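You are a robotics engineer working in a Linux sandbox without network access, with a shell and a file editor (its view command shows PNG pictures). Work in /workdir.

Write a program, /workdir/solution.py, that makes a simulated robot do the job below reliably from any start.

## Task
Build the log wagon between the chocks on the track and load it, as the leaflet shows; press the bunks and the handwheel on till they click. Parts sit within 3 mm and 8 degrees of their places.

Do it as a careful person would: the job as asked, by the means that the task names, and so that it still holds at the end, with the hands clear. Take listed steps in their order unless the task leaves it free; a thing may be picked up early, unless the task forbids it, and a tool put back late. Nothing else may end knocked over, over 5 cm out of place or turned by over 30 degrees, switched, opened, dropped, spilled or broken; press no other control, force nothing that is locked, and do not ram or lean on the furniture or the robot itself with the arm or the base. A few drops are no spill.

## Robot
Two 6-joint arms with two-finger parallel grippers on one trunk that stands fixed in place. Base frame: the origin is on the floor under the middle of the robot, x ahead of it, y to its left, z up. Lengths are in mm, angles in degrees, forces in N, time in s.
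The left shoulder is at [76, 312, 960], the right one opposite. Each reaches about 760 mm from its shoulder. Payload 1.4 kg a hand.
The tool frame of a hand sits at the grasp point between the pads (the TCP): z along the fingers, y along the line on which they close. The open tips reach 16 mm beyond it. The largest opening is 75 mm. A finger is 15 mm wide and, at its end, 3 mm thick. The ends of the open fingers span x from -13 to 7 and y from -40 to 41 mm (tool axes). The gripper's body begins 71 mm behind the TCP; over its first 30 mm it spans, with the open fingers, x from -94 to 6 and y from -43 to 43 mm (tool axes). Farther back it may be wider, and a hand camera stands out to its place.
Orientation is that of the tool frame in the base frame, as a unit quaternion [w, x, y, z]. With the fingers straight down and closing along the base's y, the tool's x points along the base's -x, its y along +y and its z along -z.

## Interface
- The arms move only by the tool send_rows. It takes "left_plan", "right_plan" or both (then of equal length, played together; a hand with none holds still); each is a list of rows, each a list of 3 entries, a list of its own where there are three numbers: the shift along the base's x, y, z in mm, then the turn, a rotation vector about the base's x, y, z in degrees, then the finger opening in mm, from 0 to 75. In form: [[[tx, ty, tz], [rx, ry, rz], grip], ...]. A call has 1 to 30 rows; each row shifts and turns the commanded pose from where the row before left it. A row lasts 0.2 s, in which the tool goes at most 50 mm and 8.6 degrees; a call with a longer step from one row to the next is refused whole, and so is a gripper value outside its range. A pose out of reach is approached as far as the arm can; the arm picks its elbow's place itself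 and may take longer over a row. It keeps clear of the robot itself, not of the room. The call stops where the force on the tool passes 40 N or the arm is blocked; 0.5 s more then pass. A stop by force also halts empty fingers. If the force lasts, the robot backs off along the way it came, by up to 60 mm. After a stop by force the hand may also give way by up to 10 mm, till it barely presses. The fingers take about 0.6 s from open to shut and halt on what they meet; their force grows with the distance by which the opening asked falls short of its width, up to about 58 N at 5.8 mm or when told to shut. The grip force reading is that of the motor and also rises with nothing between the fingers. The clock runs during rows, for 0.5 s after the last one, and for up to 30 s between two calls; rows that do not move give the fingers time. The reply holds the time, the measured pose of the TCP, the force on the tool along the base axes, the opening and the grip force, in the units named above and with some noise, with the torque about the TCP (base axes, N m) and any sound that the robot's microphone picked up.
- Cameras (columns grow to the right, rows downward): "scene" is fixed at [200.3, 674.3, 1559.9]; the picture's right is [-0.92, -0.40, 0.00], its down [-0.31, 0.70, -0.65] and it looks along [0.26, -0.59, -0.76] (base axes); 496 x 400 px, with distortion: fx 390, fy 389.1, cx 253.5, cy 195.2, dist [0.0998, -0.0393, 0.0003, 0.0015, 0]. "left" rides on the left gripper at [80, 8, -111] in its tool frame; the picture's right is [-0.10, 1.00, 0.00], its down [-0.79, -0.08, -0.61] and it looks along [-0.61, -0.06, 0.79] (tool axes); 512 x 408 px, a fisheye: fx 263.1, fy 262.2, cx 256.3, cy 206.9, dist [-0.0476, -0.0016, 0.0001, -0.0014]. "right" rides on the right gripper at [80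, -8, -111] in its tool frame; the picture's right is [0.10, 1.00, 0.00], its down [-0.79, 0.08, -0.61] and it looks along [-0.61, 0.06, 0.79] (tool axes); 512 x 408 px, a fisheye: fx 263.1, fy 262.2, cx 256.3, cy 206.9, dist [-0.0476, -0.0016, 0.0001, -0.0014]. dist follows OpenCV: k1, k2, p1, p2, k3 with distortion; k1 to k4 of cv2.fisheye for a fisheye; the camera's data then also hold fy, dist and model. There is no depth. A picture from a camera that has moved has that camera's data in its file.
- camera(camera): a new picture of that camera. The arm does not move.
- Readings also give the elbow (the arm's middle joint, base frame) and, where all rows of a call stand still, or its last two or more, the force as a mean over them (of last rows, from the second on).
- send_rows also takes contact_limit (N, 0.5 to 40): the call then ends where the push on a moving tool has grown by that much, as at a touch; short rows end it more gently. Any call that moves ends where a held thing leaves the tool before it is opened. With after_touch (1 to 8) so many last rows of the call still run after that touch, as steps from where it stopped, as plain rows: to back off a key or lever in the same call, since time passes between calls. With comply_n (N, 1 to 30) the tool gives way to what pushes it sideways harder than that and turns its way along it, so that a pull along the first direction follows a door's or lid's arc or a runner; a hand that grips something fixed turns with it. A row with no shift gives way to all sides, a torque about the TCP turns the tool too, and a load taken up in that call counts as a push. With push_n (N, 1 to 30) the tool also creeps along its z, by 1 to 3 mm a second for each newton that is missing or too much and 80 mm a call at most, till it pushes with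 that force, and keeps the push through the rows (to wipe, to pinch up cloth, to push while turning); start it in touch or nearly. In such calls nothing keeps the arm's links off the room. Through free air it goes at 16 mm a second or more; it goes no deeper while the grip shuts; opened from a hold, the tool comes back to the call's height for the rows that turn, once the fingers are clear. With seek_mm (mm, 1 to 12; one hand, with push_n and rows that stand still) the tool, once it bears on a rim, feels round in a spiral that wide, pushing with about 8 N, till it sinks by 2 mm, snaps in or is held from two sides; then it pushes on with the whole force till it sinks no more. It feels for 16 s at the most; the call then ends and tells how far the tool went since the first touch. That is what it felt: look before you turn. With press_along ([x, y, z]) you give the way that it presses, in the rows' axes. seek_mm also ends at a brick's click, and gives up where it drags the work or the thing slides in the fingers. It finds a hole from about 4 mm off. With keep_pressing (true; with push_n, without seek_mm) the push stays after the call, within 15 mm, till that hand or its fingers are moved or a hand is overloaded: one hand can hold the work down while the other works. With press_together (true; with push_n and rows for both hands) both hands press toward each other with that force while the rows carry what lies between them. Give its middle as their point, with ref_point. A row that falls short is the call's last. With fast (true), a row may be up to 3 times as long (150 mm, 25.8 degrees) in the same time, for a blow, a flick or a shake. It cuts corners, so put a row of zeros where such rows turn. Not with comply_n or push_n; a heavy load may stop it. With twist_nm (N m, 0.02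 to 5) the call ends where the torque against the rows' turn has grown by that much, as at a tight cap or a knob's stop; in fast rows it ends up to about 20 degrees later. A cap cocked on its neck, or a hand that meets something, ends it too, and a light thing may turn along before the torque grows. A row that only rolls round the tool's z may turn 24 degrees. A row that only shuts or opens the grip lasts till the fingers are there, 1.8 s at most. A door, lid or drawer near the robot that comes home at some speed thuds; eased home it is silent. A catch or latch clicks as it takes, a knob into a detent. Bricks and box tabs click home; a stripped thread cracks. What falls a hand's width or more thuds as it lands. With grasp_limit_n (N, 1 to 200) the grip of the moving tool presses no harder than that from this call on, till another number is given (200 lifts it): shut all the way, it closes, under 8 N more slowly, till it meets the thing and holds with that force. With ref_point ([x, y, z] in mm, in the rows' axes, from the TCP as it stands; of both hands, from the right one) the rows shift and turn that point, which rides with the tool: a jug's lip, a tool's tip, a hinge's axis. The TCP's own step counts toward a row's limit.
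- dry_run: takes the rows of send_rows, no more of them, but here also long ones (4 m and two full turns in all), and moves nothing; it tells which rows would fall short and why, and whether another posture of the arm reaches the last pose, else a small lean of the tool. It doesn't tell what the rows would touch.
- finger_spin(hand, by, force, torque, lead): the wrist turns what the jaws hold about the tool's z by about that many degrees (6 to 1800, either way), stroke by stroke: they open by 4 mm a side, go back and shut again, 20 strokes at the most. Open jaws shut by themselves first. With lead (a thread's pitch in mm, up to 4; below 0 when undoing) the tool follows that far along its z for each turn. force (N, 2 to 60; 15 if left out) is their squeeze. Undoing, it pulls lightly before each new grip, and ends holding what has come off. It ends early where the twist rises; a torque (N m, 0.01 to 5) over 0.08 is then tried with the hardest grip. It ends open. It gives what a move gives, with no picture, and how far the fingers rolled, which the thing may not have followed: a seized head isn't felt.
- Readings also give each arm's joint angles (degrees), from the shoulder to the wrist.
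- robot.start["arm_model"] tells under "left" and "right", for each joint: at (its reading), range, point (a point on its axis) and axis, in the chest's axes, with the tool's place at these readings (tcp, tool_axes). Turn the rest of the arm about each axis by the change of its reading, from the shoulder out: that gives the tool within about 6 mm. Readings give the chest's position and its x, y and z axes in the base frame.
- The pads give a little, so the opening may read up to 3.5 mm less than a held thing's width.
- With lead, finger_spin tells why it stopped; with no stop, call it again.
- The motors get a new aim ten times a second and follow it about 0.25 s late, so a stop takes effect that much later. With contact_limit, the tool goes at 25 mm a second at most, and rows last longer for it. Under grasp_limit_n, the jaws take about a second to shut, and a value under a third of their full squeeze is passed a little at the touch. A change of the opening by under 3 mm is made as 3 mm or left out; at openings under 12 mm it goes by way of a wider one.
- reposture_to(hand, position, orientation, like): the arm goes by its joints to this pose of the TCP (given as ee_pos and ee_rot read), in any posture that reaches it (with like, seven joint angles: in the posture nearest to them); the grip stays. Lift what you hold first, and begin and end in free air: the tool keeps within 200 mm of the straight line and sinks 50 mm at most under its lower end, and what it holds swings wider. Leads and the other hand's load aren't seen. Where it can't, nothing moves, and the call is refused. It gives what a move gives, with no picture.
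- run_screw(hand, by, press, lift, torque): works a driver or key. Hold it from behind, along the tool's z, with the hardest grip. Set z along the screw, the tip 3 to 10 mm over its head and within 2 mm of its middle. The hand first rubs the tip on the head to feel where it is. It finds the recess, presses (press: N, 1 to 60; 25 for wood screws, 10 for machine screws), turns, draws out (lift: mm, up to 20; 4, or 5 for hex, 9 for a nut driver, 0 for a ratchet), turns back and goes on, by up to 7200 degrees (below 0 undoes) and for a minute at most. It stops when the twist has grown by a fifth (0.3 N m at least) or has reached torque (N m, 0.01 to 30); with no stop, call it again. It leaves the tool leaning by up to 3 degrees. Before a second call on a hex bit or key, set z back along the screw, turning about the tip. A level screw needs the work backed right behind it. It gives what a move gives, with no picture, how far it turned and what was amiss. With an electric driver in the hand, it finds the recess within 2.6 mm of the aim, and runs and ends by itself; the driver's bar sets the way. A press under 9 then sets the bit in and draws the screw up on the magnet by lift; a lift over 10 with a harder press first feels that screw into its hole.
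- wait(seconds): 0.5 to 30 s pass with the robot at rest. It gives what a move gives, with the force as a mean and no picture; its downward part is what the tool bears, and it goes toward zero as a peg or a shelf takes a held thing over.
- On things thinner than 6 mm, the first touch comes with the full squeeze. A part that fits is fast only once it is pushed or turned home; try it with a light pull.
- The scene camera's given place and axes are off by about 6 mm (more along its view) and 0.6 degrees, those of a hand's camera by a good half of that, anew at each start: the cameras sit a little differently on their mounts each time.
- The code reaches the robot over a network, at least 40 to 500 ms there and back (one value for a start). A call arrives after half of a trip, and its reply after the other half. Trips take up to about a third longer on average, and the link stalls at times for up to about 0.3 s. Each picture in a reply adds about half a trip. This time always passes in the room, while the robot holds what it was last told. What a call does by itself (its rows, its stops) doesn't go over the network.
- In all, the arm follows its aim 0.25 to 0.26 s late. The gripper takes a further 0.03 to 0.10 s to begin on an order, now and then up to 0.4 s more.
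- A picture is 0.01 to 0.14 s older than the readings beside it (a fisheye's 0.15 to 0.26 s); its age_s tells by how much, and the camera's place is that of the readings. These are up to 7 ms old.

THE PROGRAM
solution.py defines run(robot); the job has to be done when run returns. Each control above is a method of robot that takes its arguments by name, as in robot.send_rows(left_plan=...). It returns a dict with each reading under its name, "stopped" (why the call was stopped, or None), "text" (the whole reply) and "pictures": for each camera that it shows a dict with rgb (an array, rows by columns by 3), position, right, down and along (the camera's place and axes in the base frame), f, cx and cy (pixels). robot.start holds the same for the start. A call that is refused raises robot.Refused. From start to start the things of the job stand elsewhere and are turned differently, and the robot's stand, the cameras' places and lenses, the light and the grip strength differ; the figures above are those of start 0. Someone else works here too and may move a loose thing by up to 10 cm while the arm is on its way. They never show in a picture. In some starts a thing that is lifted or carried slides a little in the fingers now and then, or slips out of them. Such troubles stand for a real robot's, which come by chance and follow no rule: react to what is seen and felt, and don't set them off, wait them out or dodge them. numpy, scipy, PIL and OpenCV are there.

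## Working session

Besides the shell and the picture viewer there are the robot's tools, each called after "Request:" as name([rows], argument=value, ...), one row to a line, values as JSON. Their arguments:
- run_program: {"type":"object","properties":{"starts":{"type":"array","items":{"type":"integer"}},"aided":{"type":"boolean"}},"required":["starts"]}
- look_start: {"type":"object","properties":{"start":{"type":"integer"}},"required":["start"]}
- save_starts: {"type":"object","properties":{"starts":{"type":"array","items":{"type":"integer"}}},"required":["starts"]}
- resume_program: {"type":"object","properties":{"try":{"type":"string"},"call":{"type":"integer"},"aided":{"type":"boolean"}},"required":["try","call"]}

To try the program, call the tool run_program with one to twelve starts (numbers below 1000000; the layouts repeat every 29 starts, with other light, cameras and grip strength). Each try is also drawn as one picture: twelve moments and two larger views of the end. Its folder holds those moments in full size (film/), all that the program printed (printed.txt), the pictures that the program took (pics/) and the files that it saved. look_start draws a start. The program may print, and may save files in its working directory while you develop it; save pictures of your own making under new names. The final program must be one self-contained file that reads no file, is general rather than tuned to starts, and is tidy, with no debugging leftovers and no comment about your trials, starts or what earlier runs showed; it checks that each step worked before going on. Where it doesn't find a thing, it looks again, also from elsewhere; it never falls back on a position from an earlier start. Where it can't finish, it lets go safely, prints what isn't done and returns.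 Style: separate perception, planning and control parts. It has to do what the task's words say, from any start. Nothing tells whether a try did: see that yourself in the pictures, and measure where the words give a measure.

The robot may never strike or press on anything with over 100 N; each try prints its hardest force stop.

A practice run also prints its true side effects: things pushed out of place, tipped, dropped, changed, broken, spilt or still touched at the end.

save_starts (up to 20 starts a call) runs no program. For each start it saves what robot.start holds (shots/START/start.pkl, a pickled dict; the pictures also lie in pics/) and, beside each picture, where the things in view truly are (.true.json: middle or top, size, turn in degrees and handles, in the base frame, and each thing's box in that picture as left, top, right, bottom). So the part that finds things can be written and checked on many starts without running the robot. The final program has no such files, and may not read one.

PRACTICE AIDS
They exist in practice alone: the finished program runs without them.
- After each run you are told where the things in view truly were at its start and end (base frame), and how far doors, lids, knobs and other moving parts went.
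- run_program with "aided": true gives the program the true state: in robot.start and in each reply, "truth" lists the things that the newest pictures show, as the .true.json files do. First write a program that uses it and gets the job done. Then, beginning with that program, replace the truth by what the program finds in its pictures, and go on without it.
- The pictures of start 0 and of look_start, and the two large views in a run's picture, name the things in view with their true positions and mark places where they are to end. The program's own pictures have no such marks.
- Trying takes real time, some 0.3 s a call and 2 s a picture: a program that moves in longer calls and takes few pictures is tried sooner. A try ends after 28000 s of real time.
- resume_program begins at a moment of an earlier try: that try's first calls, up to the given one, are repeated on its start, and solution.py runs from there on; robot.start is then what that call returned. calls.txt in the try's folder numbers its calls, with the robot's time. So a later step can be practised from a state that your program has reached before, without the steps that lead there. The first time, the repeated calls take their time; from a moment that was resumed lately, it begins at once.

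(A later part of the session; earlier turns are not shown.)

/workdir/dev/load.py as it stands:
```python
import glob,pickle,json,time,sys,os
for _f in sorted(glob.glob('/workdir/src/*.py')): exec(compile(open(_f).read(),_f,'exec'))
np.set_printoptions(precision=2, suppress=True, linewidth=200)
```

```bash
cd /workdir; cat src/15_fit.py src/22_find.py
```

```text
# ======================================================================================================
# Perception: fitting shapes to the edges in pictures
# ======================================================================================================

def sample(image, pixels):
    """The image's values at an array of pixels that has two dimensions."""
    pixels = pixels.astype(np.float32)
    return cv2.remap(image, pixels[..., 0], pixels[..., 1], cv2.INTER_LINEAR, borderMode=cv2.BORDER_REPLICATE)


def in_picture(view, points, tangents):
    """Pixels and unit normals of lines in the picture, and which of them the picture shows."""
    pixels = view.project(points)
    normals = unit(view.project(points + 0.5 * tangents) - pixels)[:, ::-1] * [-1, 1]
    return pixels, normals, view.shows(pixels)


def nearest_edges(view, pixels, normals, reach):
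    """How far along each normal the likeliest edge lies (px), and how clear it is (0 to 1)."""
    offsets = np.arange(-reach - 1, reach + 1.01, 0.5)
    line = pixels[:, None] + offsets[:, None] * normals[:, None]
    side = normals[:, None, ::-1] * [-1, 1]
    profile = sum(sample(view.tone, line + k * side) for k in (-1, 0, 1)) / 3
    slope = np.linalg.norm(profile[:, 2:] - profile[:, :-2], axis=2)
    strength = slope / (0.03 * profile[:, 1:-1].mean(2) + view.noise)
    offsets, middle = offsets[2:-2], slope[:, 1:-1]
    peak = (middle >= slope[:, :-2]) & (middle > slope[:, 2:])
    merit = peak * np.sqrt(strength[:, 1:-1]) * np.exp(-(offsets / reach) ** 2)
    best, rows = merit.argmax(1), np.arange(len(pixels))
    a, b, c = slope[rows, best], slope[rows, best + 1], slope[rows, best + 2]
    fine = 0.25 * (a - c) / np.minimum(a - 2 * b + c, -1e-6)
    clear = np.clip((strength[rows, best + 1] - 0.7) / 1.8, 0, 1) * (merit[rows, best] > 0)
    return offsets[best] + np.clip(fine, -0.3, 0.3), clear


def pixel_jacobian(view, points, pixels, normals, pivot):
    """How far lines move along their normals (px) when their points are nudged about the pivot."""
    moved = view.project(points[:, None] + 0.1 * np.eye(3)) - pixels[:, None]
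    gradient = (moved * normals[:, None]).sum(2) / 0.1
    return np.c_[gradient, np.cross(points - pivot, gradient)]


def visible_lines(shape, t, view, screens=Solids()):
    """The lines of a shape at pose t that the view shows: points, pixels and normals."""
    eye = view.pose[:3, 3]
    points, tangents = shape.outline(apply(inverse(t), eye))
    points, tangents = apply(t, points), tangents @ t[:3, :3].T
    pixels, normals, shown = in_picture(view, points, tangents)
    if not isinstance(shape, Fingers):
        shown &= ~view.fingers_hide(points)
        shown[shown] = ~(view.screens + screens).hides(points[shown], eye, skin=-0.4)
    return points[shown], pixels[shown], normals[shown]


def spread_prior(spread, rot=np.eye(3)):
    """Information matrix from standard deviations (mm, degrees) along the axes of rot."""
    weights = 1 / (np.array(spread, float) * [1, 1, 1, *[np.pi / 180] * 3]) ** 2
    both = np.kron(np.eye(2), rot)
    return both @ np.diag(weights) @ both.T


class Fit:
    """A fitted pose, with the share of the shape's lines that the pictures bear out."""

    def __init__(self, t, support=0.0, count=0, information=np.zeros((6, 6))):
        self.pose, self.support, self.count, self.information = t, support, count, information


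def edge_terms(shape, t, view, reach, screens):
    """For each visible line: how it moves with the shape, how far off its edge lies, and how clear that is."""
    points, pixels, normals = visible_lines(shape, t, view, screens)
    if not len(points):
        return np.zeros((0, 6)), np.zeros(0), np.zeros(0)
    return pixel_jacobian(view, points, pixels, normals, t[:3, 3]), *nearest_edges(view, pixels, normals, reach)


def support(jac, offset, clear, step):
    return (clear * np.exp(-((offset - jac @ step) / 0.8) ** 2)).sum() / (len(offset) + 5)


def robust_step(jac, offset, clear, reach, prior, pull):
    """The step that brings the lines onto their edges, the information gained, and the lines' support."""
    step = np.zeros(len(prior))
    for width in (reach, 0.5 * reach, 0.3 * reach):
        weight = clear / (1 + ((offset - jac @ step) / width) ** 2) ** 2
        information = jac.T @ (jac * weight[:, None])
        step = np.linalg.solve(information + prior, jac.T @ (weight * offset) + pull)
    return step, information, support(jac, offset, clear, step)


def fit_shape(shape, t, views, prior, reaches=(5, 4, 3, 2, 1.5, 1.5), screens=Solids(), anchor=None):
    """Moves the shape onto the edges of the views, held by the prior at the anchor (or where it began)."""
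    anchor = t if anchor is None else anchor
    result = Fit(t)
    for reach in reaches:
        jac, offset, clear = map(np.concatenate, zip(*(edge_terms(shape, t, view, reach, screens) for view in views)))
        if len(offset) < 8:
            return Fit(t)
        step, information, share = robust_step(jac, offset, clear, reach, prior, prior @ difference(anchor, t))
        t = nudged(t, step)
        result = Fit(t, share, len(offset), information)
    return result


def adjust(priors, views, screens, reaches=(5, 4, 3, 2, 1.5, 1.5)):
    """Moves things and cameras together until the things' lines lie on the pictures' edges.

    priors tells for each thing how firmly it is held to its place on its carrier, which may be a view or
    another of the things. Gives each thing's Fit; the views get their new poses and covariances."""
    nodes = [*views, *priors]
    part = {node: slice(6 * k, 6 * k + 6) for k, node in enumerate(nodes)}
    prior = linalg.block_diag(*(np.linalg.inv(view.covariance) for view in views), *priors.values())
    anchors = {view: view.pose for view in views} | {thing: thing.own for thing in priors}

    def motion(node, point):
        """How the unknowns move what rides with a node, as a nudge about a point."""
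        matrix = np.zeros((6, len(prior)))
        while node is not None:
            if node in part:
                matrix[:, part[node]] = np.eye(6)
                matrix[:3, part[node]][:, 3:] = np.cross(point - node.pose[:3, 3], np.eye(3))
            node = getattr(node, "carrier", None)
        return matrix

    for reach in reaches:
        terms = {}
        for thing, view in itertools.product(priors, views):
            t = thing.pose
            jac, offset, clear = edge_terms(thing.kind.shape, t, view, reach, screens[thing])
            terms[thing, view] = jac @ (motion(thing, t[:3, 3]) - motion(view, t[:3, 3])), offset, clear
        pull = np.concatenate([difference(node.pose @ inverse(getattr(node, "own", node.pose)) @ anchors[node], node.pose)
                               for node in nodes])
        step, information, _ = robust_step(*map(np.concatenate, zip(*terms.values())), reach, prior, prior @ pull)
        for node in nodes:
            node.pose = nudged(node.pose, step[part[node]])
    covariance = np.linalg.inv(information + prior)
    for view in views:
        own = np.linalg.inv(view.covariance)
        view.covariance = combined(own, np.linalg.inv(covariance[part[view], part[view]]) - own)
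    fits = {}
    for thing in priors:
        shown = [terms[thing, view] for view in views]
        fits[thing] = Fit(thing.pose, support(*map(np.concatenate, zip(*shown)), step), sum(len(term[1]) for term in shown))
        fits[thing].each = [(round(support(*term, step), 2), len(term[1])) for term in shown]
    return fits
# ======================================================================================================
# Perception: finding things
# ======================================================================================================

# Colours beside the mat's, as (log red/green, log blue/green, log green): in the light, in shade, and their spread.
PAINTS = {"mat": ((0.0, 0.0, 0.2), (0.04, -0.03, -0.8), 0.06), "board": ((0.5, -0.09, 0.5), (0.55, -0.2, -0.6), 0.028),
          "oak": ((0.6, -0.22, 0.25), (0.68, -0.45, -0.8), 0.028), "bark": ((0.57, -0.01, -0.3), (0.65, -0.25, -1.4), 0.028),
          "red": ((0.98, 0.05, -0.5), (1.22, -0.33, -1.8), 0.09), "black": ((0.46, 0.11, -0.6), (0.55, -0.2, -1.6), 0.035),
          "brass": ((0.42, -0.33, -0.3), (0.64, -1.0, -0.2), 0.06), "steel": ((0.39, 0.16, 0.7), (0.42, 0.08, -0.45), 0.035)}


def paint_shares(view):
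    """For each paint a picture of how likely each pixel is to show it (0 to 255)."""
    logs = np.log(view.tone + 3)
    logs -= np.median(logs[view.mat], 0) if view.mat.sum() > 500 else np.log([82, 116, 92], dtype=np.float32)
    colour = np.stack([logs[..., 0] - logs[..., 1], 0.6 * (logs[..., 2] - logs[..., 1]), 0.2 * logs[..., 1]])
    grain = (0.5 * view.noise / (view.tone[..., 1] + 3)) ** 2
    odds = {}
    for name, (lit, shaded, spread) in PAINTS.items():
        lit, shaded = np.float32([lit, shaded]) * np.float32([1, 0.6, 0.2])
        off, way = colour - lit[:, None, None], shaded - lit
        off -= np.clip(np.tensordot(way / (way @ way), off, 1), 0, 1) * way[:, None, None]
        odds[name] = (1 + (off ** 2).sum(0) / (spread ** 2 + grain) / 6) ** -5
    total = sum(odds.values()) + 0.03
    odds["dark"] = odds["bark"] + odds["black"]
    return {name: (255 * value / total).astype(np.uint8) for name, value in odds.items()}


def open_sight(view):
    """A picture that is 255 where the camera sees past its own hand."""
    rays = view.lens.pixel_rays[2::4, 2::4]
    points = apply(view.pose, 400 * rays.reshape(-1, 3))
    free = view.shows(view.project(points)) & ~view.fingers_hide(points)
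    free = cv2.erode(255 * free.reshape(rays.shape[:2]).astype(np.uint8), np.ones((2, 2), np.uint8))
    return cv2.resize(free, (view.lens.width, view.lens.height))


def evidence(views, points, paint):
    """How far the views agree that each point has the paint (0 to 1), and how many of them see it."""
    padded = np.resize(points, (len(points) // 500 + 1, 500, 3)).astype(np.float32)
    total, seen = 0.0, 0.0
    for view in views:
        if view.paints is None:
            view.paints, view.sight = paint_shares(view), open_sight(view)
        local = (padded - view.pose[:3, 3].astype(np.float32)) @ view.pose[:3, :3].astype(np.float32)
        pixels = view.lens.project(local)
        weight = sample(view.sight, pixels) / (255 + (local ** 2).sum(2) ** 2 / 1e8)
        total, seen = total + weight * sample(view.paints[paint], pixels) / 255, seen + weight
    return (total / (seen + 0.3)).ravel()[:len(points)], seen.ravel()[:len(points)]


def scattered(body, grain, low, high, count):
    """Points, spread evenly, whose distance from the body lies between low and high."""
    hull = sharp_edges(body, 10.0)[:, 0]
    axes = [np.arange(a - high, b + high, grain * 0.7) for a, b in zip(hull.min(0), hull.max(0))]
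    points = np.stack(np.meshgrid(*axes), -1).reshape(-1, 3)
    distance = body.distance(points)
    return thinned(points[(distance > low) & (distance < high)], count)


def painted(body, paint, grain, count, halo=0.6):
    """Marks that tell a body of one paint: points within it that have the paint, and points round it that don't."""
    return [(scattered(body, grain, -99, -0.25 * grain, count), paint, 1.0),
            (scattered(body, grain, 1.5 * grain, 2.2 * grain, count), paint, -halo)]


def edging(half_x, half_y, z, count=40):
    """Marks that tell a slab on the mat by its rim."""
    def rim(grown, height):
        x, y = half_x + grown, half_y + grown
        corners = np.array([(x, y, height), (-x, y, height), (-x, -y, height), (x, -y, height)])
        return np.concatenate([np.linspace(corners[k - 1], corners[k], count // 4, endpoint=False) for k in range(4)])

    return [(rim(9, 0), "mat", 0.6), (rim(-6, z), "mat", -0.6)]


def stances(tilts, step, sweep=360):
    """Turns of a thing that stands at each (axis, angle) of tilt and faces each way."""
    return [about(EZ, yaw) @ about(axis, angle) for axis, angle in tilts for yaw in range(0, sweep, step)]


def rolls(kind, axis, angles):
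    return [pose(kind.centre) @ spun(axis, angle) @ pose(-kind.centre) for angle in angles]


Look = collections.namedtuple("Look", "grain marks stances likenesses play least")
LEVEL = [(EX, 0)]
RAILS = np.array([(x, 24 * side, 25) for x in np.linspace(-130, 130, 14) for side in SIDES])
RIM = circle(np.array([0, 0, 10.5]), 11.7, 6.0)[0]
LOOKS = {
    TRACK: Look(5, edging(140, 55, 10) + [(RAILS, "brass", 1.0)], stances(LEVEL, 3, 180), [np.eye(4)], 0.01, 0.35),
    LEAFLET: Look(7, edging(97, 210, 1), [about(EZ, yaw) for yaw in range(-15, 16, 3)], [np.eye(4)], 0.5, 0.25),
    LOG_BOARD: Look(6, edging(110, 145, 8) + [(edging(98, 133, 8)[1][0], "board", 0.5)], stances(LEVEL, 3, 180),
                    [np.eye(4)], 0.01, 0.35),
    FRAME_BOARD: Look(6, edging(90, 145, 8) + [(edging(86, 141, 8)[1][0], "board", 0.5)], stances(LEVEL, 3, 180),
                      turnings(EZ, 180), 0.01, 0.35),
    FRAME: Look(4, painted(union(box(both_ways(100), y, (31, 42)) for y in ((-38, -30), (-7, 7), (30, 38))), "red", 4, 45)
                + [(np.array([(98 * s, y, 38) for s in SIDES for y in (-20, 20)]), "red", 0.3)],
                stances(LEVEL, 4, 180), turnings(EZ, 180), 8, 0.45),
    LOG: Look(4, painted(LOG.shape.body, "dark", 4, 30), stances(LEVEL, 6, 180) + stances([(EY, 12)], 8), [np.eye(4)], 8, 0.4),
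    STAKE: Look(2.5, painted(cylinder((0, 0, 10), (0, 0, 60), 3.6), "black", 2.5, 16),
                [np.eye(3)] + stances([(EY, 12)], 60) + stances([(EY, a) for a in (65, 78, 90, 102)], 9),
                [np.eye(4), *rolls(STAKE, EX, [180])], 10, 0.45),
    COUPLER: Look(2.5, painted(COUPLER.shape.body, "black", 2.5, 20), stances(LEVEL, 12, 180) + stances([(EY, 20)], 15),
                  [flip @ roll for flip in turnings(EZ, 180) for roll in rolls(COUPLER, EX, (0, 90, 180, 270))], 15, 0.45),
    HANDWHEEL: Look(2.5, [(np.r_[RIM, [(0, 0, 11), (0, 0, 8)]], "brass", 1.0), (RIM * [1.7, 1.7, 1], "brass", -1.0)],
                    [np.eye(3)] + stances([(EY, 35)], 45), [np.eye(4), pose((0, 0, 20.5), about(EX, 180))], 15, 0.35),
    BUNK: Look(3, painted(BUNK.shape.body, "oak", 3, 26), stances(LEVEL, 8, 180) + stances([(EX, 10), (EX, 22)], 8),
               rolls(BUNK, EY, (0, 25, -25, 65, -65, 90, -90, 180)), 12, 0.45),
    WHEELSET: Look(2.5, [(np.array([(0, y, 1) for y in (-35, -31, -16, -8, 0, 8, 16, 31, 35)]), "steel", 0.8),
                         (np.array([(x, 24.5 * s, 15 - abs(x) / 4) for s in SIDES for x in (-5, 0, 5)]), "steel", 0.4),
                         (np.array([(x, y, 1) for x in (-9, 9) for y in (-10, 0, 10)]), "steel", -0.8),
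                         (np.array([(0, y, z) for y in (-44, 44) for z in (0, 9)] + [(0, 0, 12)]), "steel", -0.5)],
                   stances(LEVEL, 10, 180) + stances([(EX, a) for a in (12, 25)], 10)
                   + stances([(EX, a) for a in (45, 68, 85)], 18), [np.eye(4)], 12, 0.33),
}


def likely_poses(kind, views, low, high, taken, count):
    """Poses at which the paints tell of such a thing, the likeliest first.

    Its origin is sought between low and high in x and y, its lowest point between them in z."""
    look = LOOKS[kind]
    marks = np.concatenate([points for points, _, _ in look.marks])
    margin = np.linalg.norm(marks, axis=1).max() + look.grain
    lifts = np.array([-(kind.shape.hull @ rot[2]).min() * (look.play >= 1) for rot in look.stances])
    heights = np.array([marks @ rot[2] + lift for rot, lift in zip(look.stances, lifts)])
    corner = np.r_[low[:2] - margin, low[2] + min(heights.min(), lifts.min()) - 2 * look.grain]
    top = np.r_[high[:2] + margin, high[2] + max(heights.max(), lifts.max()) + 2 * look.grain]
    x, y, z = (np.arange(a, b + look.grain, look.grain) for a, b in zip(corner, top))
    grid = np.stack(np.meshgrid(z, y, x, indexing="ij")[::-1], -1).reshape(-1, 3)
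    volumes = {paint: evidence(views, grid, paint)[0] for paint in {paint for _, paint, _ in look.marks}}
    for volume in volumes.values() if len(taken) else ():
        lit = np.nonzero(volume > 0.15)[0]
        for part in np.array_split(lit, len(lit) // 4000 + 1):
            volume[part[taken.distance(grid[part]) < 1.5]] = 0
    layer, strides = len(x) * len(y), np.array([1, len(x), len(x) * len(y)])
    best, which, level = np.full(layer, -9.0, np.float32), np.zeros(layer, int), np.zeros(layer, int)
    for k, (rot, lift) in enumerate(zip(look.stances, lifts)):
        first, last = np.round((np.array([low[2], high[2]]) + lift - z[0]) / look.grain).astype(int)
        score = np.zeros((last + 1 - first) * layer, np.float32)
        for points, paint, weight in look.marks:
            starts = first * layer + np.round(points @ rot.T / look.grain).astype(int) @ strides
            total = np.zeros_like(score)
            for start in starts:
                total += volumes[paint][start:start + len(score)]
            score += np.float32(weight / len(points)) * total
        score = score.reshape(-1, layer)
        better = score.max(0) > best
        best[better], which[better], level[better] = score.max(0)[better], k, first + score[:, better].argmax(0)
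    best[~((grid[:layer, :2] >= low[:2]) & (grid[:layer, :2] <= high[:2])).all(1)] = -9
    found = []
    while len(found) < count and best.max() > max(0.08, 0.4 * found[0][0] if found else 0):
        cell = best.argmax()
        found.append((best[cell], pose(grid[cell + level[cell] * layer], look.stances[which[cell]])))
        best[np.linalg.norm(grid[:layer, :2] - grid[cell, :2], axis=1) < max(3 * look.grain, 0.3 * margin)] = -9
    return [t for _, t in found]


def paint_score(kind, t, views):
    return sum(weight * evidence(views, apply(t, points), paint)[0].mean() for points, paint, weight in LOOKS[kind].marks)


def best_views(views, point, count=5):
    """The nearest and surest views that show a point."""
    point = np.array([point])
    showing = [view for view in views if view.shows(view.project(point))[0] and not view.fingers_hide(point)[0]]
    return sorted(showing, key=lambda view: np.linalg.norm(view.pose[:3, 3] - point) + 250 * view.doubt(point[0]))[:count]


def refine(kind, t, views, screens):
    """The best fit of the kind's shape near a likely pose, or near one that looks alike."""
    look = LOOKS[kind]
    prior = spread_prior([2 * look.grain] * 2 + [min(look.play, 2 * look.grain), look.play, look.play, 12])
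    if look.play < 1:
        t = pose((*t[:2, 3], MAT_Z), t[:3, :3])
    guesses = [t @ alike for alike in look.likenesses if kind is not STAKE or (t @ alike)[2, 2] > -0.5]
    fits = [fit_shape(kind.shape, guess, views[:3], prior, (6, 4, 3), screens) for guess in guesses]
    fits = sorted(fits, key=lambda fit: -fit.support)[:3]
    fits = [fit_shape(kind.shape, fit.pose, views, prior, (4, 3, 2, 1.5, 1.5), screens) for fit in fits]
    return max(fits, key=lambda fit: fit.support)


def find(kind, views, low, high, count, others):
    """Up to so many things of a kind between two corners, apart from the other things' solids."""
    low, high, rated = np.array(low, float), np.array(high, float), []
    for t in likely_poses(kind, views, low, high, others, 2 * count + 2):
        near = best_views(views, apply(t, kind.centre))
        if len(near) >= 2:
            fit = refine(kind, t, near, others.near(t[:3, 3], 220))
            fit.paint = paint_score(kind, fit.pose, near)
            rated.append((fit.support + 0.5 * fit.paint, fit))
    found = []
    for _, fit in sorted(rated, key=lambda entry: -entry[0]):
        inside = apply(fit.pose, LOOKS[kind].marks[0][0])
        if len(found) < count and fit.support > LOOKS[kind].least and (others.distance(inside) < 0).mean() < 0.2:
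            found.append(fit)
            others = others + kind.shape.body.at(fit.pose)
    find.rated = rated
    return found
```

```bash
cd /workdir; cat src/05_solids.py src/10_camera.py; sed -n 60,144p src/30_arm.py; cat dev/data.py
```

```text
class Solids:
    """A body made of boxes and cylinders (round about their own z)."""

    def __init__(self, poses=(), halves=(), round_=()):
        self.poses = np.array(poses, float).reshape(-1, 4, 4)
        self.halves = np.array(halves, float).reshape(-1, 3)
        self.round = np.array(round_, bool).reshape(-1)

    def __add__(self, other):
        return Solids(np.concatenate([self.poses, other.poses]), np.concatenate([self.halves, other.halves]),
                      np.concatenate([self.round, other.round]))

    def __len__(self):
        return len(self.round)

    def at(self, t):
        return Solids(t @ self.poses, self.halves, self.round)

    def near(self, point, radius):
        keep = self.distances(np.array([point]))[0] < radius
        return Solids(self.poses[keep], self.halves[keep], self.round[keep])

    def _local(self, points):
        rots = self.poses[:, :3, :3]
        flat = points @ rots.transpose(1, 0, 2).reshape(3, -1)
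        return flat.reshape(len(points), -1, 3) - np.einsum("mi,mij->mj", self.poses[:, :3, 3], rots)

    def distances(self, points):
        """Signed distance of each point from each solid."""
        local = self._local(points)
        over = np.abs(local) - self.halves
        over[:, self.round, 0] = np.hypot(local[:, self.round, 0], local[:, self.round, 1]) - self.halves[self.round, 0]
        over[:, self.round, 1] = -1e3
        return np.sqrt((np.maximum(over, 0) ** 2).sum(2)) + np.minimum(over.max(2), 0)

    def distance(self, points):
        return self.distances(points).min(1) if len(self) else np.full(len(points), 1e3)

    def hides(self, points, eye, skin=0.25):
        """Whether the line of sight from the eye to each point passes through the body."""
        if not len(self) or not len(points):
            return np.zeros(len(points), bool)
        start, half = self._local(points), self.halves - skin
        step = self._local(eye[None]) - start
        step[np.abs(step) < 1e-9] = 1e-9
        a, b = (-half - start) / step, (half - start) / step
        enter, leave = np.minimum(a, b).max(2), np.maximum(a, b).min(2)
        s, d = start[:, self.round, :2], step[:, self.round, :2]
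        dd, sd = (d * d).sum(2), (s * d).sum(2)
        square = sd * sd - dd * ((s * s).sum(2) - half[self.round, 0] ** 2)
        root = np.sqrt(np.maximum(square, 0))
        enter[:, self.round] = np.maximum(enter[:, self.round], np.where(square > 0, (-sd - root) / dd, 2))
        leave[:, self.round] = np.minimum(leave[:, self.round], (-sd + root) / dd)
        return ((enter < leave) & (leave > 0) & (enter < 1)).any(1)


def box(x, y, z):
    """A box between the given (low, high) bounds."""
    low, high = np.sort(np.array([x, y, z], float), 1).T
    return Solids([pose((low + high) / 2)], [(high - low) / 2], [False])


def cylinder(a, b, radius):
    a, b = np.array(a, float), np.array(b, float)
    z = unit(b - a)
    x = unit(np.cross(EY if abs(z[1]) < 0.9 else EZ, z))
    return Solids([pose((a + b) / 2, np.array([x, np.cross(z, x), z]).T)],
                  [(radius, radius, np.linalg.norm(b - a) / 2)], [True])


def union(bodies):
    return sum(bodies, Solids())


def spaced(half, step):
    count = max(2, int(round(2 * half / step)))
    return ((np.arange(count) + 0.5) / count * 2 - 1) * half


def circle(centre, radius, step, rot=np.eye(3)):
    """Points round a circle about rot's z, and their outward normals."""
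    angle = spaced(np.pi, min(step / radius, 0.45))
    outward = np.c_[np.cos(angle), np.sin(angle), 0 * angle] @ rot.T
    return centre + radius * outward, outward


def sharp_edges(body, step):
    """Points on the solids' sharp edges, each with the normals of its two faces."""
    found = []
    for t, half, is_round in zip(body.poses, body.halves, body.round):
        axes = t[:3, :3].T
        for sign in (-1, 1) if is_round else ():
            points, outward = circle(t[:3, 3] + sign * half[2] * axes[2], half[0], step, t[:3, :3])
            found.append(np.stack(np.broadcast_arrays(points, outward, sign * axes[2]), 1))
        for k, a, b in () if is_round else itertools.product(range(3), (-1, 1), (-1, 1)):
            i, j = (k + 1) % 3, (k + 2) % 3
            points = t[:3, 3] + a * half[i] * axes[i] + b * half[j] * axes[j] + np.outer(spaced(half[k], step), axes[k])
            found.append(np.stack(np.broadcast_arrays(points, a * axes[i], b * axes[j]), 1))
    return np.concatenate(found)


def thinned(points, count):
    """So many of the points, spread evenly."""
    chosen, room = [], np.linalg.norm(points - points.mean(0), axis=1) + 1e3
    for _ in range(min(count, len(points))):
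        chosen.append(points[room.argmax()])
        room = np.minimum(room, np.linalg.norm(points - chosen[-1], axis=1))
    return np.array(chosen)


class Shape:
    """A rigid thing as the cameras see it: its body, and the lines that show on it."""

    def __init__(self, body, step=3.0, drawn=None, rings=()):
        self.body, self.step = body, step
        self.drawn = body if drawn is None else drawn
        edges = sharp_edges(self.drawn, step)
        point, one, other = edges.transpose(1, 0, 2)
        free = [body.distance(point + 0.3 * (a * one + b * other)) > 0 for a, b in ((1, -1), (-1, 1), (1, 1))]
        self.kept = (free[0] == free[1]) & free[2]
        edges = edges[self.kept]
        lines = [np.stack([edges[:, 0], np.cross(edges[:, 1], edges[:, 2]), edges[:, 1], edges[:, 2]], 1)]
        for centre, radius, normal in rings:
            rot = cylinder((0, 0, 0), normal, 1).poses[0, :3, :3]
            points, outward = circle(np.array(centre, float), radius, step / 2, rot)
            lines.append(np.stack(np.broadcast_arrays(points, np.cross(rot[:, 2], outward), rot[:, 2], rot[:, 2]), 1))
        self.lines = np.concatenate(lines)
        self.hull = sharp_edges(body, 8.0)[:, 0]
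        shafts = [t[:3, 3] + np.outer(spaced(half[2], 10), t[:3, 2]) + side * half[0] * t[:3, k]
                  for t, half in zip(body.poses[body.round], body.halves[body.round]) for k in (0, 1) for side in SIDES]
        self.skin = thinned(np.concatenate([self.hull, *shafts]), 90)

    def outline(self, eye):
        """Points and directions of the lines that the eye (given in the shape's axes) sees."""
        points, tangents, one, other = self.lines.transpose(1, 0, 2)
        sight = unit(eye - points)
        facing = np.maximum((sight * one).sum(1), (sight * other).sum(1)) > 0.1
        points, tangents = [points[facing]], [tangents[facing]]
        for t, half in zip(self.drawn.poses[self.drawn.round], self.drawn.halves[self.drawn.round]):
            x, y, _ = (eye - t[:3, 3]) @ t[:3, :3]
            if half[2] < 1.5 or np.hypot(x, y) < 1.5 * half[0]:
                continue
            along = spaced(half[2], self.step)
            for side in (-1, 1):
                angle = np.arctan2(y, x) + side * np.arccos(half[0] / np.hypot(x, y))
                rim = t[:3, 3] + half[0] * (np.cos(angle) * t[:3, 0] + np.sin(angle) * t[:3, 1])
                points.append(rim + np.outer(along, t[:3, 2]))
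                tangents.append(np.tile(t[:3, 2], (len(along), 1)))
        points, tangents = np.concatenate(points), np.concatenate(tangents)
        seen = ~self.body.hides(points, eye) & (np.abs((unit(eye - points) * tangents).sum(1)) < 0.95)
        return points[seen], tangents[seen]


# ======================================================================================================
# Perception: pictures, and where they were taken from
# ======================================================================================================

MAT_Z = 742.0
GRID = 50.0


class Lens:
    def __init__(self, picture):
        self.focal = np.array([picture["f"], picture.get("fy", picture["f"])], float)
        self.centre = np.array([picture["cx"], picture["cy"]], float)
        self.dist = np.array(picture.get("dist", np.zeros(5)), float)
        self.fisheye = picture.get("model") == "fisheye"
        self.height, self.width = picture["rgb"].shape[:2]
        u, v = np.meshgrid(np.arange(self.width), np.arange(self.height))
        self.pixel_rays = self.rays(np.stack([u, v], -1).reshape(-1, 2)).reshape(self.height, self.width, 3)

    def _radial(self, t):
        d, t2 = self.dist, t * t
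        return t * (1 + t2 * (d[0] + t2 * (d[1] + t2 * (d[2] + t2 * d[3]))))

    def project(self, points):
        """Pixels of points given in the camera's axes."""
        if self.fisheye:
            r = np.hypot(points[..., 0], points[..., 1]) + 1e-9
            scale = self._radial(np.minimum(np.arctan2(r, points[..., 2]), 1.6)) / r
            return points[..., :2] * scale[..., None] * self.focal + self.centre
        depth = np.maximum(points[..., 2], 1.0)
        a, b, d = points[..., 0] / depth, points[..., 1] / depth, self.dist
        r2 = np.minimum(a * a + b * b, 1.5)
        k = 1 + r2 * (d[0] + r2 * (d[1] + r2 * d[4]))
        x = a * k + 2 * d[2] * a * b + d[3] * (r2 + 2 * a * a)
        y = b * k + d[2] * (r2 + 2 * b * b) + 2 * d[3] * a * b
        return np.stack([x, y], -1) * self.focal + self.centre

    def rays(self, pixels):
        """Unit rays, in the camera's axes, through pixels."""
        xy = (np.asarray(pixels, float) - self.centre) / self.focal
        if self.fisheye:
            r = np.linalg.norm(xy, axis=-1) + 1e-9
            angles = np.linspace(0, 1.6, 800)
            t = np.interp(r, self._radial(angles), angles)
            return np.c_[xy * (np.sin(t) / r)[:, None], np.cos(t)]
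        flat = cv2.undistortPoints(xy.reshape(-1, 1, 2), np.eye(3), self.dist)[:, 0]
        return unit(np.c_[flat, np.ones(len(flat))])


class View:
    """One picture with the camera's pose in the room."""

    def __init__(self, picture, lens, opening):
        self.lens, self.fingers = lens, Fingers(opening)
        self.mount, self.covariance, self.share = np.eye(4), np.eye(6), 0.0
        self.paints, self.sight, self.screens = None, None, Solids()
        self.rgb = np.ascontiguousarray(picture["rgb"])
        axes = np.array([picture["right"], picture["down"], picture["along"]], float).T
        self.pose = pose(picture["position"], Rotation.from_matrix(axes).as_matrix())
        self.tone = cv2.GaussianBlur(self.rgb.astype(np.float32), (0, 0), 0.6)
        self.noise = 0.4 + 1.2 * float(np.median(np.abs(np.diff(self.tone[60:340, 100:400], axis=1))))
        smooth = cv2.GaussianBlur(self.rgb.astype(np.float32), (0, 0), 1.0) + 4
        red, green, blue = np.log(smooth).transpose(2, 0, 1)
        mat = (green - red > 0.17) & (green - blue > 0.03) & (smooth[..., 1] > 28)
        self.mat = cv2.morphologyEx(mat.astype(np.uint8), cv2.MORPH_OPEN, np.ones((3, 3), np.uint8)) > 0

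    def project(self, points):
        return self.lens.project((np.asarray(points, float) - self.pose[:3, 3]) @ self.pose[:3, :3])

    def shows(self, pixels):
        inside = (pixels > 5).all(-1) & (pixels < [self.lens.width - 6, self.lens.height - 6]).all(-1)
        return inside & (np.linalg.norm((pixels - self.lens.centre) / self.lens.focal, axis=-1) < 0.96)

    @property
    def tool(self):
        return self.pose @ inverse(self.mount)

    def doubt(self, point):
        """How far off (mm) the view may see a point, because of its own pose's error."""
        lever = np.c_[np.eye(3), np.cross(point - self.pose[:3, 3], np.eye(3))]
        return np.sqrt(np.trace(lever @ self.covariance @ lever.T))

    def fingers_hide(self, points):
        return self.fingers.hide(apply(inverse(self.tool), points), self.mount[:3, 3])

    def on_plane(self, pixels, z):
        rays = self.lens.rays(pixels) @ self.pose[:3, :3].T
        return self.pose[:3, 3] + rays * ((z - self.pose[2, 3]) / np.minimum(rays[:, 2], -1e-3))[:, None]


def grid_marks(view):
    """Points on the mat's light lines: their rays, the rays' change along the line, and their weights."""
    closed = cv2.morphologyEx(view.mat.astype(np.uint8), cv2.MORPH_CLOSE, np.ones((3, 3), np.uint8))
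    inner = cv2.erode(closed, np.ones((9, 9), np.uint8), borderValue=0) > 0
    if inner.sum() < 1500:
        return None
    light = np.log(view.rgb.astype(np.float32) @ np.float32([0.45, 0.35, 0.2]) + 6)
    smooth = cv2.GaussianBlur(light, (0, 0), 1.1)
    gx, gy = (cv2.Sobel(smooth, cv2.CV_32F, *d, ksize=1) / 2 for d in ((1, 0), (0, 1)))
    xx, yy = (cv2.Sobel(smooth, cv2.CV_32F, *d, ksize=1) for d in ((2, 0), (0, 2)))
    xy = cv2.Sobel(gx, cv2.CV_32F, 0, 1, ksize=1) / 2
    tensor = [cv2.GaussianBlur(a * inner, (0, 0), 3.0) for a in (gx * gx, gx * gy, gy * gy)]
    across = 0.5 * np.arctan2(2 * tensor[1], tensor[0] - tensor[2])
    clean = np.hypot(2 * tensor[1], tensor[0] - tensor[2]) / (tensor[0] + tensor[2] + 1e-12)
    c, s = np.cos(across), np.sin(across)
    bend = -(xx * c * c + 2 * xy * c * s + yy * s * s)
    offset = (gx * c + gy * s) / np.maximum(bend, 1e-6)
    noise = 1.48 * np.median(np.abs(bend[inner]))
    v, u = np.nonzero(inner & (bend > 2.5 * noise) & (np.abs(offset) < 0.6) & (clean > 0.45))
    if len(u) < 80:
        return None
    normal = np.c_[c[v, u], s[v, u]]
    pixels = np.c_[u, v] + normal * offset[v, u, None]
    rays = view.lens.rays(pixels)
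    along = view.lens.rays(pixels + normal[:, ::-1] * [-1, 1]) - rays
    return rays, unit(along), np.minimum(bend[v, u] / (5 * noise), 1.0) * clean[v, u]


def level_by_lines(marks, rot):
    """The camera's turn that makes the marks run along the mat's two axes."""
    rays, along, weight = marks
    planes = np.cross(rays, along)
    for width in (0.2, 0.12, 0.08, 0.05, 0.04, 0.03):
        n, r = planes @ rot.T, rays @ rot.T
        lever = np.sqrt(1.001 - r[:, :2] ** 2)
        axis = np.argmin(np.abs(n[:, :2]) / lever, 1)
        rows = np.arange(len(n))
        error = n[rows, axis] / lever[rows, axis]
        jac = np.cross(n, np.eye(3)[axis]) / lever[rows, axis, None]
        w = weight * (r[:, 2] < -0.25) / (1 + (error / width) ** 2) ** 2
        rot = turn(-np.linalg.solve(jac.T @ (jac * w[:, None]) + 0.5 * np.eye(3), jac.T @ (w * error))) @ rot
    return rot


def fit_grid(marks, camera, origin, widths, expected, prior):
    """Fits the camera's pose so that the marks fall on the grid's lines.

    Gives the pose, the information that the marks add and the share of the marks that agree."""
    rays, along, weight = marks
    rows = np.arange(len(rays))
    for width in widths:
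        r = rays @ camera[:3, :3].T
        n = np.cross(r, along @ camera[:3, :3].T)
        runs = np.argmin(np.abs(n[:, :2]) / np.sqrt(1.001 - r[:, :2] ** 2), 1)
        reach = (MAT_Z - camera[2, 3]) / np.minimum(r[:, 2], -0.05)
        level = (camera[:3, 3] + r * reach[:, None])[rows, 1 - runs] - origin[1 - runs]
        slope = np.eye(3)[1 - runs] - EZ * (r[rows, 1 - runs] / np.minimum(r[:, 2], -0.05))[:, None]
        per_pixel = np.linalg.norm(slope, axis=1) * reach / 260
        error = wrapped(level, GRID) / per_pixel
        jac = np.c_[slope, np.cross(r * reach[:, None], slope)] / per_pixel[:, None]
        usable = weight * (per_pixel < 4.0) * (r[:, 2] < -0.2)
        w = usable * np.clip(1 - (error / (3 * width)) ** 2, 0, 1) ** 2
        information = jac.T @ (jac * w[:, None])
        pull = prior @ difference(camera, expected)
        camera = nudged(camera, -np.linalg.solve(information + prior, jac.T @ (w * error) + pull))
    return camera, information, (usable * (np.abs(error) < 0.8)).sum() / (usable.sum() + 20)


def search_grid(marks, camera, origin):
    """A first guess of the camera's place over the grid, and of the grid's origin if that is not known."""
    rays, along, weight = marks
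    r = rays @ camera[:3, :3].T
    n = np.cross(r, along @ camera[:3, :3].T)
    runs = np.argmin(np.abs(n[:, :2]) / np.sqrt(1.001 - r[:, :2] ** 2), 1)
    flat = r[:, :2] / -np.minimum(r[:, 2], -0.05)[:, None]
    weight = weight / (1 + (flat ** 2).sum(1)) ** 1.5
    heights = camera[2, 3] - MAT_Z + np.arange(-22, 22.1, 1.0)
    waves = np.stack([np.exp(2j * np.pi / GRID * np.outer(heights, flat[runs != k, k])) @ weight[runs != k]
                      for k in (0, 1)], 1)
    best = np.argmax(np.abs(waves).sum(1))
    line = camera[:2, 3] + np.angle(waves[best]) * GRID / (2 * np.pi)
    if origin is None:
        origin = line
    shift = np.r_[wrapped(origin - line, GRID), MAT_Z + heights[best] - camera[2, 3]]
    return shifted(camera, shift), origin


        pitch = angle(normal, turns(bend, flex) @ roll, rot @ roll)
        twist = angle(roll, bend, turns(bend, -flex) @ turns(normal, -pitch) @ rot @ bend)
        target = (wrist - turns(normal, pitch) @ (self.wrist - self.points[3]) - self.points[1]) @ self.plane
        a, b = self.links
        cosine = (np.abs(target) ** 2 - abs(a) ** 2 - abs(b) ** 2) / (2 * abs(a * b))
        elbow = np.angle(a / b) + np.arccos(np.clip(cosine, -1, 1))
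        shoulder = np.angle(target / (a + b * np.exp(1j * elbow)))
        change = np.stack([swing, shoulder, elbow, pitch - shoulder - elbow, flex, twist], -1)
        middle = self.limits.mean(1)
        return middle + wrapped(self.rest + np.degrees(change) - middle)

    def spare(self, q):
        """Degrees left to the nearest joint limit; a nearly straight elbow counts as one."""
        low = np.maximum(self.limits[:, 0], [-180, -180, self.straight + 10, -180, 20, -180])
        high = np.minimum(self.limits[:, 1], [180, 180, 180, 180, 160, 180])
        return np.minimum(q - low, high - q).min(-1)


class Calibration:
    """Learns, picture by picture, where an arm's camera truly is when the motors give a reading.

    The state holds the joints' offsets, their sag under gravity, the offset of the mat's coordinates,
    an error of the camera's mount, and a remainder that holds only near the present posture."""

    MASSES = (1.5, 1.0, 0.5, 0.4, 0.7)
    REMAINDER = np.r_[[1.0] * 3, np.radians([0.3] * 3)]
    ORIGIN = slice(12, 15)

    def __init__(self, kinematics):
        self.kinematics, self.mount, self.posture = kinematics, np.eye(4), None
        self.state = np.r_[np.zeros(6), 0, 0.03, 0.08, 0.4, 0.6, 0, np.zeros(15)]
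        spread = np.r_[0.5, 0.6, 0.45, 2.5, 2.2, 2.6, 0.01, 0.05, 0.07, 0.35, 0.9, 0.6, 20, 20, 2,
                       [0.5] * 3, np.radians([0.5] * 3), self.REMAINDER]
        self.covariance = np.diag(spread ** 2)

    def _gravity(self, tool, points, axes):
        centres = [*(points[1:4] + points[2:5]) / 2, points[5], apply(tool, (-45, 0, -90))]
        return np.array([sum(axes[j] @ np.cross(centres[k] - points[j], -9.81e-3 * self.MASSES[k] * EZ)
                             for k in range(max(j - 1, 0), 5)) for j in range(6)])

    def _near(self, q):
        return 1.0 if self.posture is None else np.exp(-(np.linalg.norm(q - self.posture) / 45) ** 2)

    def _predict(self, read):
        """The camera's pose at a reading of the tool's pose, and its derivative by the state."""
        q = self.kinematics.solve(read)
        plain = self.kinematics.chain(q)
        load = self._gravity(*plain)
        tool, points, axes = self.kinematics.chain(q + self.state[:6] + self.state[6:12] * load)
        camera = tool @ inverse(plain[0]) @ read @ self.mount @ nudged(np.eye(4), self.state[15:21])
        joints = np.radians(np.c_[np.cross(axes, camera[:3, 3] - points), axes].T)
        jacobian = np.c_[joints, joints * load, np.eye(6, 3), np.kron(np.eye(2), camera[:3, :3]), np.eye(6)]
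        return nudged(shifted(camera, self.state[self.ORIGIN]), self._near(q) * self.state[21:]), jacobian

    def tool(self, read):
        return self._predict(read)[0] @ inverse(self.mount)

    def reading_for(self, tool):
        read = tool
        for _ in range(3):
            read = read @ inverse(self.tool(read)) @ tool
        return read

    def expect(self, read):
        """The camera's pose at this reading, with its covariance."""
        q = self.kinematics.solve(read)
        kept = 0.95 * self._near(q)
        self.state[21:] *= kept / 0.95
        self.covariance[21:] *= kept
        self.covariance[:, 21:] *= kept
        self.covariance[21:, 21:] += np.diag((1 - kept ** 2) * self.REMAINDER ** 2)
        self.posture = q
        camera, jacobian = self._predict(read)
        return camera, jacobian @ self.covariance @ jacobian.T

    def learn(self, read, camera, covariance):
        """Takes in the camera's pose and its covariance, as they are once a picture has been fitted."""
        state, spread = self.state.copy(), self.covariance
        for _ in range(3):
            expected, jacobian = self._predict(read)
            before = jacobian @ spread @ jacobian.T
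            gain = spread @ jacobian.T @ np.linalg.inv(before)
            self.state = state + gain @ (difference(camera, expected) + jacobian @ (self.state - state))
        values, vectors = np.linalg.eigh(before - covariance)
        self.covariance = spread - gain @ (vectors * np.maximum(values, 0)) @ vectors.T @ gain.T
exec(open('/workdir/dev/load.py').read())
def load_views(path):
    D=pickle.load(open(path,'rb')); V=[]; lens={}
    for i,d in enumerate(D['views']):
        if d['side'] not in lens: lens[d['side']]=Lens(d['picture'])
        v=View(d['picture'],lens[d['side']],d['opening']); v.pose,v.covariance,v.share,v.mount=d['pose'],d['cov'],d['share'],d['mount']; v.side=d['side']; v.tag=d['tag']; v.i=i; V.append(v)
    return D,V
def upright(v,scale=1.0,gamma=0.8,text=None,dots=()):
    im=v.rgb[:,:,::-1]; im=(255*(im/255.)**gamma).astype(np.uint8)
    im=cv2.resize(cv2.rotate(im,cv2.ROTATE_180),None,fx=scale,fy=scale,interpolation=cv2.INTER_AREA if scale<1 else cv2.INTER_CUBIC)
    for px,col in dots:
        for q in ([511,407]-px+.5)*scale-.5: cv2.circle(im,tuple(np.round(q*16).astype(int)),12,col,-1,cv2.LINE_AA,4)
    cv2.putText(im,str(v.i) if text is None else text,(5,18),0,0.6,(0,255,255),2); return im
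def crop(v,centre,half=48,sc=4,gamma=0.7,dots=(),text=None):
    u=np.round(v.project(centre)).astype(int)
    im=cv2.warpAffine(v.rgb[:,:,::-1],np.array([[-sc,0,sc*(u[0]+half)],[0,-sc,sc*(u[1]+half)]],float),(2*half*sc,2*half*sc),flags=cv2.INTER_CUBIC)
    im=(255*(im/255.)**gamma).astype(np.uint8)
    for px,col in dots:
        for q in (u+half-px)*sc: cv2.circle(im,tuple(np.round(q*16).astype(int)),14,col,-1,cv2.LINE_AA,4)
    cv2.putText(im,str(v.i) if text is None else text,(5,18),0,0.55,(0,255,255),2); return im
def sheet(ims,cols,name='/workdir/v/a.png'):
    ims=list(ims)
    while len(ims)%cols: ims.append(ims[0]*0)
    cv2.imwrite(name,np.vstack([np.hstack(ims[i:i+cols]) for i in range(0,len(ims),cols)]))
KINDS={'wheelset':WHEELSET,'wagon frame':FRAME,'knuckle coupler':COUPLER,'stake':STAKE,'log':LOG,'log bunk':BUNK,'brake handwheel':HANDWHEEL,'chocked track':TRACK,'wagon frame board':FRAME_BOARD,'wheel and log board':LOG_BOARD}
def offset(D): return np.r_[wrapped(D['origin']-[-8.5,-5],50),0]
def truth_things(D):
    out=[]
    for t in D['truth']:
        k=KINDS.get(t['name'])
        if k is None: continue
        h=k.shape.hull; c=(h.min(0)+h.max(0))/2; R=about(EZ,t['yaw'])
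        out.append((k,pose(np.array(t['centre'])+offset(D)-R@c,R),t))
    return out
NK={k.name:k for k in list(globals().values()) if isinstance(k,Kind)}
_LENS={}
def wview(run,n,lensrun=None):
    d=pickle.load(open('%s/w/%03d.pkl'%(run,n),'rb')); lr=lensrun or run
    if lr not in _LENS: P=pickle.load(open(lr+'/lens.pkl','rb')); _LENS[lr]={s:(P[s],Lens(P[s])) for s in('left','right')}
    p,lens=_LENS[lr][d['side']]; v=View(dict(p,rgb=d['rgb']),lens,d['opening'])
    v.pose,v.covariance,v.share,v.mount,v.side,v.i=d['pose'],d['cov'],d['share'],d['mount'],d['side'],n; v.screens=Solids(*d['screens'])
    v.things=[Thing(NK[k],t) for k,t,h in d['things']]; v.held=[t for t,(k,_,h) in zip(v.things,d['things']) if h]
    return v
```

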